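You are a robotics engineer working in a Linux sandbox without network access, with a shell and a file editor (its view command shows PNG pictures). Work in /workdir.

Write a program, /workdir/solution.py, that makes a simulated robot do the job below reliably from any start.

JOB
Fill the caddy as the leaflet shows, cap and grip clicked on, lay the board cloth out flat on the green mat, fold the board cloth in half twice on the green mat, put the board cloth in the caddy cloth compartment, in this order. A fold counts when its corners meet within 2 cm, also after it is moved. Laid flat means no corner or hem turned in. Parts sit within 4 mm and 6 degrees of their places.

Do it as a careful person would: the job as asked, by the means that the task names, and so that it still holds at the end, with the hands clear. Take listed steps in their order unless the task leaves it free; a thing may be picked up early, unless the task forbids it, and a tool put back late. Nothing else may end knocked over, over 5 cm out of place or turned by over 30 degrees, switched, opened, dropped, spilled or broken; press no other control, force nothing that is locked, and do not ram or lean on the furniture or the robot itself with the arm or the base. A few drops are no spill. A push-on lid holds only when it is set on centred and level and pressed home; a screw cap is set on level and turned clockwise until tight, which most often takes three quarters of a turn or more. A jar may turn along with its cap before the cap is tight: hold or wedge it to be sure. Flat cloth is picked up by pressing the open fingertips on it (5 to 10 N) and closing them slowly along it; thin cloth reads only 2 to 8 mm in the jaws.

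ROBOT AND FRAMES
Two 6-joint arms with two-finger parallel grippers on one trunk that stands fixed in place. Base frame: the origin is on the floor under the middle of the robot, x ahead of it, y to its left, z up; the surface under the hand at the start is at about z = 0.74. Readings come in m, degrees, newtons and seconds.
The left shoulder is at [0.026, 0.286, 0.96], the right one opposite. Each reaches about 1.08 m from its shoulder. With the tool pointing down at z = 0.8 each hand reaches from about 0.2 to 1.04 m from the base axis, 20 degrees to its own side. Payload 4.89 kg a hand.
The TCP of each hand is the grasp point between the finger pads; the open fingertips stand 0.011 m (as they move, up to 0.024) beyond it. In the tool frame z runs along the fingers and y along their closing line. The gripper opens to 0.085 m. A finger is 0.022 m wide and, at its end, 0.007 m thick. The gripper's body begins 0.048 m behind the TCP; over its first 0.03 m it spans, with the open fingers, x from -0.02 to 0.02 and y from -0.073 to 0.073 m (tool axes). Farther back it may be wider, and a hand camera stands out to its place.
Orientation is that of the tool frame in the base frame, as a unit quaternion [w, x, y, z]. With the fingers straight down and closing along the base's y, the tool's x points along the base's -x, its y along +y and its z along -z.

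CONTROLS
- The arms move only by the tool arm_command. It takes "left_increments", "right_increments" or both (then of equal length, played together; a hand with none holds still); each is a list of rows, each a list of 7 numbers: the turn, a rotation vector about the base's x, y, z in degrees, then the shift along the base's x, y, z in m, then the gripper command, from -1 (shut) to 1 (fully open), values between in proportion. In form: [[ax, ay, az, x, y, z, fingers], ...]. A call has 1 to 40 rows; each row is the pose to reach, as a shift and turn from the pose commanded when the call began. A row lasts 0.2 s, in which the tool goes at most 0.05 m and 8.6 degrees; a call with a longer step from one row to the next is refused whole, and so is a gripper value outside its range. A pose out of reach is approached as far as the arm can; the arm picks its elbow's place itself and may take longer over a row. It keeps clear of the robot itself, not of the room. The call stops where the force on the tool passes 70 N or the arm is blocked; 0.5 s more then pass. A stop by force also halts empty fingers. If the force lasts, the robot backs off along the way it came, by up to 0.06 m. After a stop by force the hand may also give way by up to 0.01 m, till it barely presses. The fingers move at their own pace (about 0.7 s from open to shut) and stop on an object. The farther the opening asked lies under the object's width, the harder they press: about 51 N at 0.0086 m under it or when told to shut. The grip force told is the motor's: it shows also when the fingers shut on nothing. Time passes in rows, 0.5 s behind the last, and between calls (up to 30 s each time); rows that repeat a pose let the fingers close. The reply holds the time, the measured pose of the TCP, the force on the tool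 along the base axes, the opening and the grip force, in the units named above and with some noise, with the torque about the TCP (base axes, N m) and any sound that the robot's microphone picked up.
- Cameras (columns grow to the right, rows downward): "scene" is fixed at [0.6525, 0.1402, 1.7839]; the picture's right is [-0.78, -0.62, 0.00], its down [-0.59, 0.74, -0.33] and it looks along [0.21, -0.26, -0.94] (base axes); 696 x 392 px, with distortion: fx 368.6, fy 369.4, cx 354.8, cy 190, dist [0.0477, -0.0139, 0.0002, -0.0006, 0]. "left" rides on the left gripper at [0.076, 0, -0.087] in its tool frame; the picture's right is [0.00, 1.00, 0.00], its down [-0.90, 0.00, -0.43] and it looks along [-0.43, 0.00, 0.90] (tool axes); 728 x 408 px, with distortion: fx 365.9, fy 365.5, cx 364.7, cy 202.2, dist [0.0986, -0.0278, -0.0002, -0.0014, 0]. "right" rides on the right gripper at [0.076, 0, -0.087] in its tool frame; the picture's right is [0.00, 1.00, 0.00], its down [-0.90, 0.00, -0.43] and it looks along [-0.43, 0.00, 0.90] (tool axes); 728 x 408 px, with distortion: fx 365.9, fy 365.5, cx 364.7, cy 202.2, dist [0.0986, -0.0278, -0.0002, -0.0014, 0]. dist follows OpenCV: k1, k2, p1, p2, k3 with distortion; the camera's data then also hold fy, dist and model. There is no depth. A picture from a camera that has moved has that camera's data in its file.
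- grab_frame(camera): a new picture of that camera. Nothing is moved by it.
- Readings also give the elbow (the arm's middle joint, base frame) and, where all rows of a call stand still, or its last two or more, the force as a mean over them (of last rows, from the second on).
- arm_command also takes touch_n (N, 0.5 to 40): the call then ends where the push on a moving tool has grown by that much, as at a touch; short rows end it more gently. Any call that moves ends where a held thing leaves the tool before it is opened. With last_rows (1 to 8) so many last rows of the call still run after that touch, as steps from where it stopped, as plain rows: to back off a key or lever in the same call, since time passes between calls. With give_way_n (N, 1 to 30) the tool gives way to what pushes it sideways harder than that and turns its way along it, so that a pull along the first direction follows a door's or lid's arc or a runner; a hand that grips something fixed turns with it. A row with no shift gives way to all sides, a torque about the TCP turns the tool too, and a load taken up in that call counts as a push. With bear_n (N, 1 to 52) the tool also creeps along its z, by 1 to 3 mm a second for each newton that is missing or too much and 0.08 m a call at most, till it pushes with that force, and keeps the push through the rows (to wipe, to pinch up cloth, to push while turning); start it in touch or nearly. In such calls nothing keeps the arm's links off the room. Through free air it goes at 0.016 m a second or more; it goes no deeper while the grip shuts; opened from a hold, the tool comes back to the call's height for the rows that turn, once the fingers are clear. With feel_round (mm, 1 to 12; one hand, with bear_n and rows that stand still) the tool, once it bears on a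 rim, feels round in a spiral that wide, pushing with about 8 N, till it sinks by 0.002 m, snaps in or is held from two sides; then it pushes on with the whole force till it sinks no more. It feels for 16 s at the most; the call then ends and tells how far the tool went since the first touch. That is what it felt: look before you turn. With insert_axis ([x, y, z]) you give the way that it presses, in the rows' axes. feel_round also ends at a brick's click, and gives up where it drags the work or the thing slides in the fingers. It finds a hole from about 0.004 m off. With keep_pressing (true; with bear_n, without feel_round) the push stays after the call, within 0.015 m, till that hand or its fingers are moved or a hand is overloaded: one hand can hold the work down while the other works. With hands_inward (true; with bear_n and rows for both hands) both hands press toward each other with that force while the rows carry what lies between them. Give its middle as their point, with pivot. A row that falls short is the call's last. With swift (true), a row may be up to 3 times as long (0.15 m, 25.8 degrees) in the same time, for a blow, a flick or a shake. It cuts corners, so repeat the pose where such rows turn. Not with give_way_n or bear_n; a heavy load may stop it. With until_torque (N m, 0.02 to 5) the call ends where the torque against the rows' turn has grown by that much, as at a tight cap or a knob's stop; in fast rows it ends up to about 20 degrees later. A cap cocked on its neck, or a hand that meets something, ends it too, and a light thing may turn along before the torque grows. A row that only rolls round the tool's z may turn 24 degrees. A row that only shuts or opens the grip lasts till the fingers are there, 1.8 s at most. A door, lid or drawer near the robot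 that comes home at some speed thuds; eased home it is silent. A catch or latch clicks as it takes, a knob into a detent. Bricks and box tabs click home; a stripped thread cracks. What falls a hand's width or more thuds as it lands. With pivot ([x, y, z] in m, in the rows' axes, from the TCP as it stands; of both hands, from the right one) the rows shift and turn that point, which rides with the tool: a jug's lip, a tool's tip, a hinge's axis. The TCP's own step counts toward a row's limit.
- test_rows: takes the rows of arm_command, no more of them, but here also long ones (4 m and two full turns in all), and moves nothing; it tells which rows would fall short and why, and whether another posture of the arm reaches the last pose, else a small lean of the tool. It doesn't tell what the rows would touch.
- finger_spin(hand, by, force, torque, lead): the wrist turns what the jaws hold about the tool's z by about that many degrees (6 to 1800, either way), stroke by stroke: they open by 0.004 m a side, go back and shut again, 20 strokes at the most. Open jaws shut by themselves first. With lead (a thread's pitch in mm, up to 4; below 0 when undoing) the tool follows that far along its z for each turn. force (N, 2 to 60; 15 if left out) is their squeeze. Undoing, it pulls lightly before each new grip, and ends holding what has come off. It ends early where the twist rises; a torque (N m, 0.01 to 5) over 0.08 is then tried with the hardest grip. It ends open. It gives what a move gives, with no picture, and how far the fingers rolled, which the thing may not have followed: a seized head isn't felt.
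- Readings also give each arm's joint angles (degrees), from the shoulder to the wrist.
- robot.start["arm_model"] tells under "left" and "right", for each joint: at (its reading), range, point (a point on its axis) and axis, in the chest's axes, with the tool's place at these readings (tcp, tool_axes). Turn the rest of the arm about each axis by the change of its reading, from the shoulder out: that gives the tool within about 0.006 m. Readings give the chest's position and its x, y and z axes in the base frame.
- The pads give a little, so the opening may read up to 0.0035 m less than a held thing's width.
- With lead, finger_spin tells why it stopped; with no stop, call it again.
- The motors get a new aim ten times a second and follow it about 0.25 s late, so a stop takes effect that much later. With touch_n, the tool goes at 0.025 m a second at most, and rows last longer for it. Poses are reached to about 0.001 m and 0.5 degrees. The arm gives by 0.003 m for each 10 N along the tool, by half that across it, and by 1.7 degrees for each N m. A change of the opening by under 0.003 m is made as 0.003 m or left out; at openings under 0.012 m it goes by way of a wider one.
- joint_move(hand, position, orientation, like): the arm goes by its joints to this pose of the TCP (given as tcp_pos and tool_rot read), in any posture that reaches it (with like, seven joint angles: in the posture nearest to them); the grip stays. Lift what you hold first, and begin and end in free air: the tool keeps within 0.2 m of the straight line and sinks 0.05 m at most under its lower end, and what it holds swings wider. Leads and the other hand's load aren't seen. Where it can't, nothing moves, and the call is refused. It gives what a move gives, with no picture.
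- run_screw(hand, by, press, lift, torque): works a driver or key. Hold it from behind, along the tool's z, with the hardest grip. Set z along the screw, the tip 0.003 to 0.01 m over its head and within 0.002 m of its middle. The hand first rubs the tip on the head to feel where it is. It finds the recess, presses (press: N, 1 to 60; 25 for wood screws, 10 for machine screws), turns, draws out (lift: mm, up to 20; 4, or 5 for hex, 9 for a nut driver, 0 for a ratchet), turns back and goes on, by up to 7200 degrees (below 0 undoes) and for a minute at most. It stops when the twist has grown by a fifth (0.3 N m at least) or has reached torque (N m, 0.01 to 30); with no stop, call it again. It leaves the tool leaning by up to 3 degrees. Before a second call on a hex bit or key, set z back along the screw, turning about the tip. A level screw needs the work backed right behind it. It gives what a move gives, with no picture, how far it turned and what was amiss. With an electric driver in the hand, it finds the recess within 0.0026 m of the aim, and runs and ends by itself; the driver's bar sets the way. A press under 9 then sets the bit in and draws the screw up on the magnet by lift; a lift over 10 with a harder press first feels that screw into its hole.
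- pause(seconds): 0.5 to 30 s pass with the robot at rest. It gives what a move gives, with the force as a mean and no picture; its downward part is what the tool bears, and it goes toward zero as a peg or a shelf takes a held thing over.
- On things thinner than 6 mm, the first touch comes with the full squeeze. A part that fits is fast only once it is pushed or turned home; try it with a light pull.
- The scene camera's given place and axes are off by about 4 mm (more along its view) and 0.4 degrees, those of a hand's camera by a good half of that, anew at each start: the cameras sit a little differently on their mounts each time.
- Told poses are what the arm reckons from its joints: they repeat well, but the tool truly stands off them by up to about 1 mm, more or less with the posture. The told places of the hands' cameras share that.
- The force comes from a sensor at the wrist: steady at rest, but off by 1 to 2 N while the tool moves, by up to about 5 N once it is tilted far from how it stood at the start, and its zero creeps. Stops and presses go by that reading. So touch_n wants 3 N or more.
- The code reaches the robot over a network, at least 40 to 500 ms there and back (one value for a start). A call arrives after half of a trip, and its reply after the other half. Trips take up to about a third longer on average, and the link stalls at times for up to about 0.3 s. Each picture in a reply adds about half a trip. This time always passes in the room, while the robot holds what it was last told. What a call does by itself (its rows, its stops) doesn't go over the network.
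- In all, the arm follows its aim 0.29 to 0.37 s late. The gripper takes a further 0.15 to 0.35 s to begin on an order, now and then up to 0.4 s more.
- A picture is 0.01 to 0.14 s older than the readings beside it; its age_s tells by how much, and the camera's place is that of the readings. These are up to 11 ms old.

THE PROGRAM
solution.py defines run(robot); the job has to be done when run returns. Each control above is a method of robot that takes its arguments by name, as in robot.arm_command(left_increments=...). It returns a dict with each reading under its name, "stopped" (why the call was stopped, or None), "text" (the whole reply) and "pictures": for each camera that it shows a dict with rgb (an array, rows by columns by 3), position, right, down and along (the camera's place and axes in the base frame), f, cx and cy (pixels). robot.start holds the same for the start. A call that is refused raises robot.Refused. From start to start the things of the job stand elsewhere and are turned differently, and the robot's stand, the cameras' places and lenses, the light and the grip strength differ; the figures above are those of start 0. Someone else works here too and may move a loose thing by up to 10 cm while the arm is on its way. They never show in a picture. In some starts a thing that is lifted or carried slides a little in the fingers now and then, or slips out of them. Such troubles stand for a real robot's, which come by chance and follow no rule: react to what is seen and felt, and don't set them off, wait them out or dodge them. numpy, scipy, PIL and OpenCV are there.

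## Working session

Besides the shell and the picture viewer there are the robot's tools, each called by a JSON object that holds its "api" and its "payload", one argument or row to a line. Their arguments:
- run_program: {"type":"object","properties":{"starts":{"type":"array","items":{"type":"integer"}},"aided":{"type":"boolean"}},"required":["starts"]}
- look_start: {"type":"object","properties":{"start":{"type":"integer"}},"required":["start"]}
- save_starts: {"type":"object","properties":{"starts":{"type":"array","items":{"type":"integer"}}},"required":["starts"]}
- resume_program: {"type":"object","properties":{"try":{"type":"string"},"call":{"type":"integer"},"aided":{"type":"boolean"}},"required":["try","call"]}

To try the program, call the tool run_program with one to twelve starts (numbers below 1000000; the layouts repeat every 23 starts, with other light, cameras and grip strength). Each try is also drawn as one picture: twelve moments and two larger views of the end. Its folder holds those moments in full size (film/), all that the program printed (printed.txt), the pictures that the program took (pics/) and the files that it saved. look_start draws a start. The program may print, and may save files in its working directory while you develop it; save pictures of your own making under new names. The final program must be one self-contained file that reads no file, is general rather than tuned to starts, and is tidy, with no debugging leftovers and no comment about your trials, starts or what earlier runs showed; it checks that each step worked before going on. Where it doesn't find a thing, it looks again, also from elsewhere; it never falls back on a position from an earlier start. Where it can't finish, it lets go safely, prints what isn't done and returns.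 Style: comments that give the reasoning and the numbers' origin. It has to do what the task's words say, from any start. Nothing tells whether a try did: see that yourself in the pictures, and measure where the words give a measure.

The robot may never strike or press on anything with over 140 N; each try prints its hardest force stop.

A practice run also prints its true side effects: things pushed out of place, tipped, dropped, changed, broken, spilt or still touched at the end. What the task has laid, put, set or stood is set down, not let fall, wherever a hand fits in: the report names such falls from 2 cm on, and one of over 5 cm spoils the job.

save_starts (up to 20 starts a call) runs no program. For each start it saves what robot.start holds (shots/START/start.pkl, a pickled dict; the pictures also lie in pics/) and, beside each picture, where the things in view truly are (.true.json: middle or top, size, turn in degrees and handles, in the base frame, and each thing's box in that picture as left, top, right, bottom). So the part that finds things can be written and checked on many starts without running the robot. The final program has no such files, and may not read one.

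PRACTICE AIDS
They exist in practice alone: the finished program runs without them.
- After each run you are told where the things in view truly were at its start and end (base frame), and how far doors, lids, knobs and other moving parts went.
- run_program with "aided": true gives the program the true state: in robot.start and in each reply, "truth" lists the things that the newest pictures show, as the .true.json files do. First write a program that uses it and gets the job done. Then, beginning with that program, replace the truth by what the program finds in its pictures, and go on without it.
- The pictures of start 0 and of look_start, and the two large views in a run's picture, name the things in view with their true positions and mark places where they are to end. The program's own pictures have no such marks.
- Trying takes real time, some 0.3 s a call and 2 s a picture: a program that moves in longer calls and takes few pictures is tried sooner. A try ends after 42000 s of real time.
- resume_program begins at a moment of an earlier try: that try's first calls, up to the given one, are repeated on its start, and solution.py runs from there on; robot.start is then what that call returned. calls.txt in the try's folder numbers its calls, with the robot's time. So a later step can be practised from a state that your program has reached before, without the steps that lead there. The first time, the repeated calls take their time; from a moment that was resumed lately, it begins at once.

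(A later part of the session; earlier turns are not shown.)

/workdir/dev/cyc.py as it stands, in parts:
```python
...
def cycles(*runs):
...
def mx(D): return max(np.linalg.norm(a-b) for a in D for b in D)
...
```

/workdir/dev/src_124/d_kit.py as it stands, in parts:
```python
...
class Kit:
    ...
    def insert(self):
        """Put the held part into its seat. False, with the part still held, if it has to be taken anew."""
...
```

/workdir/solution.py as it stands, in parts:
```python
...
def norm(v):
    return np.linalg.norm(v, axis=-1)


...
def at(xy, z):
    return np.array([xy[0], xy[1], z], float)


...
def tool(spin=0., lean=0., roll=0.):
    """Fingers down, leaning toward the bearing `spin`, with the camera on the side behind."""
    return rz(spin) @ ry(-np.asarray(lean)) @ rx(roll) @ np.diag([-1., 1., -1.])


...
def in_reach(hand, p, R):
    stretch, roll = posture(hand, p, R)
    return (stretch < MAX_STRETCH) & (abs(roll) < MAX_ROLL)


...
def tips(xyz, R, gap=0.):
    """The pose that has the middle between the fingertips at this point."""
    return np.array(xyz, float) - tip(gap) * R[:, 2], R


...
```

```bash
cd /workdir && cat src/c_eyes.py
```

```text
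# ---------------------------------------------------------------- finding things

PARK = {LEFT: (np.array([0.55, 0.55, 1.02]), tool()), RIGHT: (np.array([0.55, -0.45, 1.02]), tool())}
TABLE_EDGE = 0.585
FOUND = 0.6     # true outlines match to 0.75 or more, wrong ones to 0.5 at the most


def sight(hand, target, spin, distance):
    """The pose whose camera looks at the target from as nearly above as the arm can reach."""
    away = unit((target - BASE[hand]) * [1, 1, 0])
    for slant in range(0, 51, 5):
        swing = turn(slant * np.cross(away, UP))
        R = swing @ tool(spin, -20)     # the target shows above the fingers
        p = target + distance * swing @ UP - R @ CAMERA
        if in_reach(hand, p, R):
            break
    return p, R


def caddy_guesses(pictures, plan):
    """Its grey gives the caddy within 2 cm; the pattern of holes and dots does the rest."""
    grey = plan.votes(pictures, 'grey', TABLE + CADDY_TOP)
    smooth = plan.blur(grey, 0.002)
    marks = np.array([mark.mean(0)[:2] for mark in CADDY_MARKS])
    between = np.vstack([marks[:8] + [0.018, 0], marks[:4] + [0, 0.016],
                         ring(0.026, 0, *BOTTLE_HOLE[:2], count=8)[:, :2]])
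    shifts = np.arange(-0.024, 0.025, 0.003)
    for patch in plan.patches(grey > 0.5, 0.02, 0.025)[:2]:
        middle, along = rectangle(patch)
        for yaw in (along - 90, along + 90):
            poses = grid(shifts, shifts, np.arange(-9, 10, 1.5)) + [*middle, yaw]
            turned = rz(poses[:, 2])[:, :2, :2].transpose(0, 2, 1)
            score = (plan.read(smooth, poses[:, None, :2] + between @ turned).mean(1)
                     - plan.read(smooth, poses[:, None, :2] + marks @ turned).mean(1))
            for pose in poses[np.argsort(-score)[[0, 5, 20]]]:
                yield Thing('caddy', at(pose, TABLE + 0.001), rz(pose[2]))  # partly on the 2 mm mat


def box_guesses(name, pictures, plan):
    shape = SHAPES[name]
    mask = np.uint8(plan.votes(pictures, shape.colour, TABLE + shape.height) > 0.5)
    mask = cv2.morphologyEx(mask, cv2.MORPH_OPEN, plan.disc(0.012))   # no thin dark walls and shadows
    for patch in plan.patches(mask, 0.3 * shape.width * shape.length, 0.012)[:5]:
        middle, along = rectangle(patch)
        yield Thing(name, at(middle, TABLE), rz(along))


def round_guesses(name, pictures, plan):
    """Rough poses for a round part, standing or lying, from where the pictures have its colour."""
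    shape = SHAPES[name]
    radius, half = shape.width / 2, shape.outline[:, 2].max() / 2
    # Pictures from different sides agree on the colour only where the part stands.
    votes = np.mean([plan.votes(pictures, shape.colour, TABLE + z) for z in shape.plain], 0)
    for xy in plan.peaks(plan.blur(votes, 0.6 * radius) - plan.blur(votes, 2 * radius), 6, 0.008):
        yield (Thing(name, at(xy, TABLE + RACK_FLOOR), sunk=RACK_TOP - 0.003) if name in PENS
               else Thing(name, at(xy, TABLE)))
    # Lying, it has its colour at both ends, whatever is printed between them, and not around.
    votes = plan.votes(pictures, shape.colour, TABLE + radius)
    cells, yaws = np.arange(-26, 27) * plan.cell, np.arange(0, 180, 5)
    scores = []
    for yaw in yaws:
        along, aside = abs(grid(cells, cells) @ rz(yaw)[:2, :2]).T.reshape(2, len(cells), -1)
        beyond = np.maximum(along - half, aside - radius)
        ends, around = (beyond < 0) & (along > half - 0.03), (beyond > 0) & (beyond < 0.008)
        scores.append(cv2.filter2D(votes, -1, ends / ends.sum() - around / around.sum()))
    for xy in plan.peaks(np.max(scores, 0), 4, 0.015):
        R = rz(yaws[plan.read(np.argmax(scores, 0), xy)]) @ ry(90)
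        yield Thing(name, at(xy, TABLE + radius) - R[:, 2] * half, R)


def right_way_round(part, pictures):
    """A fallen part's outline fits either way round; a detail at one end tells which."""
    length = part.shape.outline[:, 2].max()
    other = fit(part.posed(part.place([0, 0, length]), part.R @ rx(180)), pictures, LYING, reaches=(12, 8, 5, 3))

    def evidence(thing, picture):
        def colours(z, by=0):
            return picture.sample(picture.project(thing.place(ring(0.003, z, count=8)) + by)[None])

        if part.name in PENS:
            return max(colours(PEN_BAND + z, 0.007 * UP).min() for z in (-0.003, 0, 0.003))
        # Seen end on, the cap's mouth is darker than its top, and the bottle's foot than its neck.
        facing = max(unit(thing.p - picture.eye) @ thing.R[:, 2], 0)
        return facing * ({'cap': 0.4, 'bottle': 0.7}[part.name] - colours(-0.3 * facing * part.shape.width).mean())

    dbg('  round', [[round(float(evidence(t, p)), 2) for p in pictures] for t in (part, other)])  #DBG
    return max(part, other, key=lambda thing: sum(evidence(thing, picture) for picture in pictures))


class Eyes:
    """Keeps track of where things are. The kit is seen with the right hand's camera."""

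    def __init__(self, arms):
        self.arms = arms
        self.mounts = {camera: np.zeros(6) for camera in (*HANDS, 'scene')}
        self.things = {}    # the caddy and the loose parts
        self.load = None    # what the right hand holds, in the tool's frame
        self.fixed = np.empty((0, 4))   # balls for the pens' rack and the leaflet
        self.mat = self.dots = None

    def snap(self, camera):
        arms = self.arms
        hand = (*arms.pose(camera), arms.opening(camera)) if camera in HANDS else None
        return Picture(arms.picture(camera), self.mounts[camera], hand)

    def look(self, hand, target, spin, distance):
        self.arms.travel(hand, sight(hand, target, spin, distance))
        return self.snap(hand)

    def around(self, hand, target, distance, spins=(-70, 0, 70), aside=0.):
        """Pictures of a spot from several sides, beginning with the side that is nearest."""
        if posture(hand, *self.arms.pose(hand))[1] * posture(hand, *sight(hand, target, spins[-1], distance))[1] > 0:
            spins = spins[::-1]
        return [self.look(hand, target + at(aside * heading(spin), 0), spin, distance) for spin in spins]

    def everything(self, *skip):
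        things = list(self.things.values())
        if 'caddy' in self.things:
            things += self.things['caddy'].carried()
        return [thing for thing in things if thing.name not in skip]

    def obstacles(self, *skip):
        return np.vstack([self.fixed, *(thing.balls() for thing in self.everything(*skip))])

    def fit(self, thing, pictures, freedom=STANDING, **options):
        others = list(self.things.values()) if thing.name == 'caddy' else self.everything()
        if self.load and len(pictures) == 1:
            others.append(self.load.out_of(*self.arms.pose(RIGHT)))
        return fit(thing, pictures, freedom, others, **options)

    def on_mat(self, p, margin):
        return (abs((p - self.mat.p) @ self.mat.R)[..., :2] < MAT_HALF + margin).all(-1)

    # ---- searching

    def kit_plan(self):
        return Plan([TABLE_EDGE, self.mat.p[1] - 0.9], [1.22, self.mat.p[1] + 0.25], 0.003)

    def sweep(self):
        """Overlapping pictures of the table from the mat's middle to its right end."""
        return [self.look(RIGHT, np.array([0.87, self.mat.p[1] + y, TABLE]), spin, 0.39) for y, spin in
                [(-0.68, 90), (-0.5, 90), (-0.32, 90), (-0.14, 90), (-0.14, -90), (-0.42, -90)]]

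    def search(self, name, pictures, plan, also=(), reaches=(10, 6, 3, 2.5)):
        """The pose that explains the pictures best, or None."""
        if name == 'caddy':
            contents = self.things[name].contents if name in self.things else ()
            guesses = [Thing(name, guess.p, guess.R, contents=contents) for guess in caddy_guesses(pictures, plan)]
        else:
            taken = [thing.balls() for thing in self.everything(name, 'caddy')]
            guesses = (box_guesses if SHAPES[name].length else round_guesses)(name, pictures, plan)
            guesses = [guess for guess in guesses
                       if all(room_between(guess.balls(), balls) > -0.012 for balls in taken)] + [*also]

        def worth(thing):
            return thing.match * min(thing.views / 1.2, 1) ** 0.5

        fits = sorted((self.fit(guess, pictures, STANDING if guess.upright else LYING, reaches=reaches)
                       for guess in guesses), key=worth)
        if fits and name != 'caddy' and worth(fits[-1]) < 0.8:     # it may lean on something
            # On the caddy's wall, that lifts its middle by 0.02 and tips it by 20 degrees.
            leaning = [self.fit(guess.moved(np.array([0, 0, 0.02 * abs(way), *(20 * way * guess.across)])),
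                                pictures, ANY_WAY, reaches=(14, 10, 6, 4, 3, 2.5))
                       for guess in fits[-3:] for way in (0, -1, 1)]
            fits += [thing for thing in sorted(leaning, key=worth) if worth(thing) > worth(fits[-1]) + 0.12]
        dbg('  search', name, ['%.2f/%.1f' % (f.match, f.views) for f in fits[::-1][:4]], fits[-1].p if fits else None, fits[-1].R[2, 2] if fits else None)  #DBG
        if not fits or worth(fits[-1]) < FOUND:
            return None
        return fits[-1]

    def find(self, name, also=()):
        """Look for a thing where it was, then all over the kit's side of the table."""
        found = None
        if name in self.things:
            spot = self.things[name].place([0, 0.1, 0] if name == 'caddy' else [0, 0, 0])
            pictures = self.around(RIGHT, at(spot, TABLE + 0.02), 0.36, aside=0.06)
            found = self.search(name, pictures, self.kit_plan(), also)
        found = found or self.search(name, self.sweep(), self.kit_plan(), also)
        if not found:
            raise Trouble(f'the {name} is nowhere to be seen')
        if not found.upright:
            # It is looked at once more from close by, and toward each end; not from where the leaflet stands.
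            axis, middle = np.cross(found.across, UP), found.middle
            pictures = self.around(RIGHT, middle, 0.33, aside=0.06) + [
                self.look(RIGHT, spot, wrap(bearing(found.across), 180), 0.33)
                for spot in (middle - 0.17 * axis, middle + 0.17 * axis) if spot[0] < 1.05]
            found = self.search(name, pictures, self.kit_plan(), [found]) or found
            if found.lying and not found.shape.length:
                found = right_way_round(found, pictures)
        self.things[name] = found
        self.audit(name)  #DBG
        return found

    def check(self, name, picture, if_hidden=True):
        """Whether the picture has a thing about where it was; if so, its place is brought up to date."""
        before = self.things[name]
        now = self.fit(before, [picture], reaches=(10, 6, 3, 2.5))
        dbg('  check', name, 'match %.2f views %.2f' % (now.match, now.views), ((now.p - before.p) * 1000).round(1), '%.1f' % wrap(now.yaw - before.yaw))  #DBG
        if now.views < (2.5 if name == 'caddy' else 0.3):
            return if_hidden
        if now.match >= FOUND:
            self.things[name] = now
        self.audit(name)  #DBG
        return now.match >= FOUND

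    def audit(self, name, thing=None, tag='audit'):  #DBG
        thing = thing or self.things[name]; key = {'caddy': 'caddy', 'pad': 'pad', 'grip': 'grip', 'bottle': 'bottle', 'cap': 'cap'}.get(name, 'pen')  #DBG
        c = thing.place([0, 0, 0.018 if name == 'caddy' else 0.0115 if name == 'pad' else thing.shape.height / 2])  #DBG
        t = min((t for t in self.arms.truth or () if t['name'].endswith(key) and 'centre' in t), key=lambda t: norm(t['centre'] - c), default=None)  #DBG
        if t: e = c - t['centre']; dbg('   ', tag, name, 'err', (e * 1000).round(1), 'tilt', t['tilt'], 'yaw %.1f' % wrap(thing.yaw - t['yaw'], 180) if key in ('caddy', 'pad', 'grip') else '', 'BAD' if norm(e) > 0.003 else '')  #DBG

    # ---- the first look
    # The scene camera may stand so low, or so far aside, that little is seen by it.

    def find_mat(self):
        plan = Plan([TABLE_EDGE, -0.6], [1.2, 0.8], 0.003)
        for y in (0.15, 0.4, -0.05):
            picture = self.look(LEFT, np.array([0.85, y, TABLE]), 0, 0.5)
            for patch in plan.patches(plan.votes([picture], 'mat', MAT_Z) > 0.5, 0.02, 0.01)[:1]:
                # The caddy may hide much of its right side, so the guess goes by the left and far edges.
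                corner = np.percentile(patch, 99.5, axis=0)
                self.mat = fit(Thing('mat', at(corner - MAT_HALF, MAT_Z)), [picture], STANDING, reaches=(14, 8, 5, 3))
                dbg('first mat', self.mat.p, self.mat.yaw, self.mat.match, corner - MAT_HALF)  #DBG
                return
        raise Trouble('the mat is nowhere to be seen')

    def find_leaflet(self):
        """Its print gives the line on which the leaflet stands; from there it leans back by 35 degrees."""
        picture = self.look(RIGHT, self.mat.p + [0.22, -0.2, 0], 0, 0.48)
        plan = Plan(self.mat.p[:2] + [MAT_HALF[0] + 0.01, -0.7], [1.3, self.mat.p[1] + 0.4], 0.004)
        for thing in self.everything():
            balls = thing.balls()[:, None]
            picture.cover(picture.free, np.vstack(balls[..., :3] + (balls[..., 3:] + 0.015) * ring(1, 0, count=8)))
        ink = plan.votes([picture], 'ink', TABLE)
        for patch in plan.patches(cv2.dilate(ink, plan.disc(0.035)), 0.03, 0.01)[:1]:
            xy = patch[plan.read(ink, patch) > 0]
            # Of the lines that touch the print from in front, the foot is the nearest to its middle.
            R = min(rz(np.arange(-20, 21)), key=lambda R: -np.percentile((xy - xy.mean(0)) @ R[:2, 0], 1))
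            depth, along = (xy @ R[:2, :2]).T
            foot = np.percentile(depth, 1) - 0.015
            span = along[depth < foot + 0.11]
            y, z = grid(np.arange(span.min() - 0.02, span.max() + 0.03, 0.03), np.arange(0.01, 0.27, 0.03)).T
            centres = np.c_[foot + 0.02 + 0.7 * z, y, TABLE + z] @ R.T
            self.fixed = np.vstack([self.fixed, np.c_[centres, np.full(len(z), 0.02)]])

    def read_dots(self, pictures):
        """Which pen goes into which hole."""
        spots = self.things['caddy'].place(DOTS)[None]
        votes = np.array([sum(looks(SHAPES[pen].colour, picture.sample(picture.project(spots)))[0]
                              & (picture.sample(picture.project(spots), picture.free)[0] > 0)
                              for picture in pictures) for pen in PENS])
        self.dots = [PENS[k] for k in linear_sum_assignment(-votes.T)[1]]

    def calibrate(self):
        """Views of the caddy's holes from all sides tell where it is, and how the camera sits on its mount."""
        for _ in range(3):
            pictures = self.sweep()
            for guess in caddy_guesses(pictures, self.kit_plan()):
                self.mounts[RIGHT][:] = 0
                caddy = fit(guess, pictures, STANDING, reaches=(10, 8, 6, 5), calibrate=True)
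                if caddy.match >= FOUND:
                    pictures += self.around(RIGHT, caddy.place([0, 0.11, CADDY_TOP]), 0.25, (-90, 0, 90))
                    self.things['caddy'] = fit(caddy, pictures, STANDING, reaches=(8, 5, 3, 2.5, 2.5), calibrate=True)
                    dbg('calibrated', caddy.match, self.things['caddy'].match, self.mounts[RIGHT])  #DBG
                    if self.things['caddy'].match >= 0.8:   # less, if it was moved between the pictures
                        return pictures
                    break
        raise Trouble('the caddy is nowhere to be seen')

    def survey(self):
        self.arms.travel(RIGHT, PARK[RIGHT])
        self.find_mat()
        self.arms.travel(LEFT, PARK[LEFT])
        pictures, plan = self.calibrate(), self.kit_plan()
        self.read_dots(pictures)
        # Things of a colour of their own come first; they then rule out wrong guesses for the others.
        parts = ('grip', *PENS[1:], 'pad', 'bottle', PENS[0], 'cap')
        for name in parts:
            found = self.search(name, pictures, plan)
            if found:
                self.things[name] = found
        for name in parts:
            self.things[name] = self.fit(self.things[name], pictures) if name in self.things else self.find(name)
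        feet = np.array([self.things[pen].p[:2] for pen in PENS])
        middle, along = rectangle(feet)
        reach = norm(feet - middle).max() + 0.009
        rack = [[*(middle + t * heading(along)), TABLE + 0.015, 0.019] for t in np.linspace(-reach, reach, 13)]
        self.fixed = np.array(rack)
        self.find_leaflet()
```

```bash
cd /workdir && cat > dev/tops1.py <<'E'
import sys,glob,re,cv2,numpy as np
run=sys.argv[1]; ims=[]
for s in sys.argv[2:]:
    d='/workdir/runs/%s_start%s'%(run,s)
    for l in open(d+'/log.txt'):
        if l.startswith('  pic'): n=int(l.split()[1][1:4])
        if l.startswith('FOLD1'):
            c=cv2.imread(d+'/t%03d.png'%n)[205:395,130:470].copy()
            cv2.putText(c,s+' '+l[6:-1],(3,184),0,0.5,(255,255,255),1); ims.append(c)
w=4
while len(ims)%w: ims.append(ims[0]*0)
cv2.imwrite('/workdir/dev/a.png',np.vstack([np.hstack(ims[k:k+w]) for k in range(0,len(ims),w)]))
E
python3 dev/tops1.py 125 166 170 167; python3 - <<'E'
import sys; sys.path.insert(0,'/workdir/dev')
from cyc import *
for c in cycles('125'):
    if c['id'][-3:] in ('166','170','171') and 'fold1' in c:
        print(c['id'],'flat z',(c['flat'][:,2]-742).round(),*[k+' '+'|'.join('%d,%d,%d'%tuple(q) for q in (c[k]-c[k].mean(0)*[1,1,0]-[0,0,742]).round()) for k in ('hung','fold1')])
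E
```

```text
125_166 flat z [6. 3. 1. 2.] hung 9,149,46|-12,146,38|-6,-146,36|8,-148,42 fold1 0,148,10|0,147,3|0,-146,2|2,-149,4
125_166 flat z [1. 1. 3. 4.] hung 2,139,53|-8,152,39|2,-140,35|6,-150,48 fold1 -4,145,3|-2,151,1|4,-144,1|2,-152,7
125_166 flat z [1. 4. 1. 1.] hung 8,151,46|-2,145,36|-16,-151,46|10,-145,45 fold1 2,153,1|5,145,1|-9,-153,1|3,-144,1
125_166 flat z [1. 2. 2. 1.] hung -6,141,51|-13,151,39|9,-142,35|10,-150,46 fold1 1,146,1|-4,153,1|3,-146,1|1,-152,1
125_166 flat z [1. 2. 1. 1.] hung 0,154,47|-4,142,35|-16,-154,51|18,-142,44 fold1 2,154,1|6,144,1|-8,-154,1|0,-144,2
125_170 flat z [2. 1. 1. 2.] hung 6,154,68|-10,141,34|-10,-152,35|14,-143,44 fold1 -22,153,6|6,143,1|8,-153,1|8,-144,5
125_170 flat z [1. 5. 3. 1.] hung 18,144,43|-4,144,39|-22,-136,43|7,-152,48 fold1 6,149,1|0,147,1|-8,-146,1|2,-149,2
125_170 flat z [2. 1. 1. 3.] hung 5,149,43|-9,149,32|-6,-148,34|9,-149,44 fold1 -2,150,4|2,148,3|0,-148,1|0,-150,5
125_170 flat z [1. 1. 1. 1.] hung 0,142,48|-4,150,37|-6,-143,34|10,-148,46 fold1 -1,147,2|-4,151,2|4,-147,1|1,-150,1
125_171 flat z [1. 1. 1. 1.] hung 4,150,48|1,146,36|-3,-150,35|-2,-146,54 fold1 2,151,2|3,147,1|0,-150,1|-4,-148,3
125_171 flat z [1. 1. 1. 1.] hung 19,149,45|-4,147,36|-10,-149,36|-5,-146,52 fold1 0,150,2|2,148,1|0,-149,1|-2,-149,3
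125_171 flat z [2. 1. 8. 1.] hung 11,143,44|0,150,40|-12,-141,37|0,-153,71 fold1 6,144,4|0,152,3|10,-142,1|-16,-154,1
125_171 flat z [ 3.  1. 11.  1.] hung 13,150,45|1,145,34|-15,-151,40|1,-145,49 fold1 -1,152,4|3,146,2|-2,-152,1|-1,-146,3
```

View /workdir/dev/a.png

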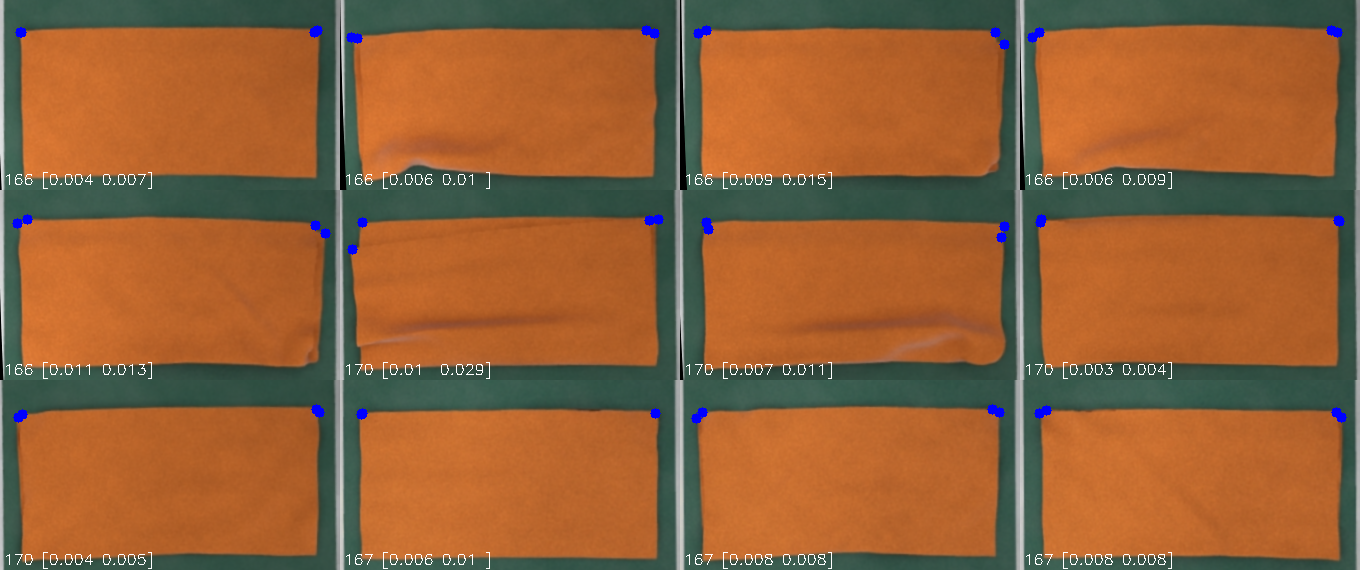

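```bash
cd /workdir && python3 - <<'E'
import sys; sys.path.insert(0,'/workdir/dev'); sys.path.insert(0,'/workdir')
from cyc import *
import solution as S, collections
Y=[.058,.108,.108,.208,.108,.008,.108,.108,.058,.008,.108,.108,.058,.108,.108,.108,.108,.058,.108,.108,.108,.058,.108]
R=collections.defaultdict(list)
for c in cycles('091','093','100','101','125'):
    if 'fold1' not in c: continue
    f=c['fold1']; y=Y[int(c['id'][4:])%23]
    R[y].append(round(max(np.linalg.norm(f[0]-f[1]),np.linalg.norm(f[2]-f[3]))))
for y in sorted(R):
    lean=next(l for l in range(10,40,2) if S.in_reach('right',*S.tips(S.at([0.815,y-0.127],0.9),S.tool(90,l))))
    print(y,lean,sorted(R[y]))
R=collections.defaultdict(list)
for c in cycles('101','125'):
    if 'FOLD2' not in c: continue
    f=c['fold1']; print('%d>%d'%(max(np.linalg.norm(f[0]-f[1]),np.linalg.norm(f[2]-f[3])),mx([D for k,D in c['all'] if k=='FOLD2'][0])),end=' ')
E
```

```text
0.008 10 [4, 4, 5, 5, 5, 7, 7, 7, 9, 9, 10, 10, 11, 11, 13, 13, 15, 26, 29]
0.058 10 [4, 4, 4, 5, 5, 6, 7, 7, 8, 8, 8, 9, 10, 11, 11, 11, 12, 13, 14, 21, 22, 28]
0.108 10 [2, 3, 3, 4, 4, 4, 4, 4, 4, 4, 5, 5, 5, 5, 5, 5, 5, 5, 5, 5, 6, 6, 6, 6, 6, 6, 6, 7, 7, 7, 7, 7, 7, 7, 7, 7, 7, 7, 7, 8, 8, 8, 8, 8, 8, 8, 9, 9, 10, 10, 10, 10, 11, 11, 12, 12, 12, 13, 13, 13, 14, 14, 18, 18, 20, 21, 25, 26, 29, 31, 33, 33, 59, 84]
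0.208 10 [2, 3, 3, 4, 4, 5, 6, 6, 7, 7, 8, 9, 9, 16]
7>14 7>14 10>12 10>13 6>8 12>23 13>11 5>13 12>13 7>10 10>18 3>10 5>20 18>26 5>14 13>25 5>12 7>12 7>9 10>14 7>10 6>15 4>8 7>13 9>19 4>41 5>208 4>169 6>14 5>7 6>15 4>14 7>11 10>12 7>11 11>23 3>8 4>13 8>26 6>11 7>18 6>12 
```

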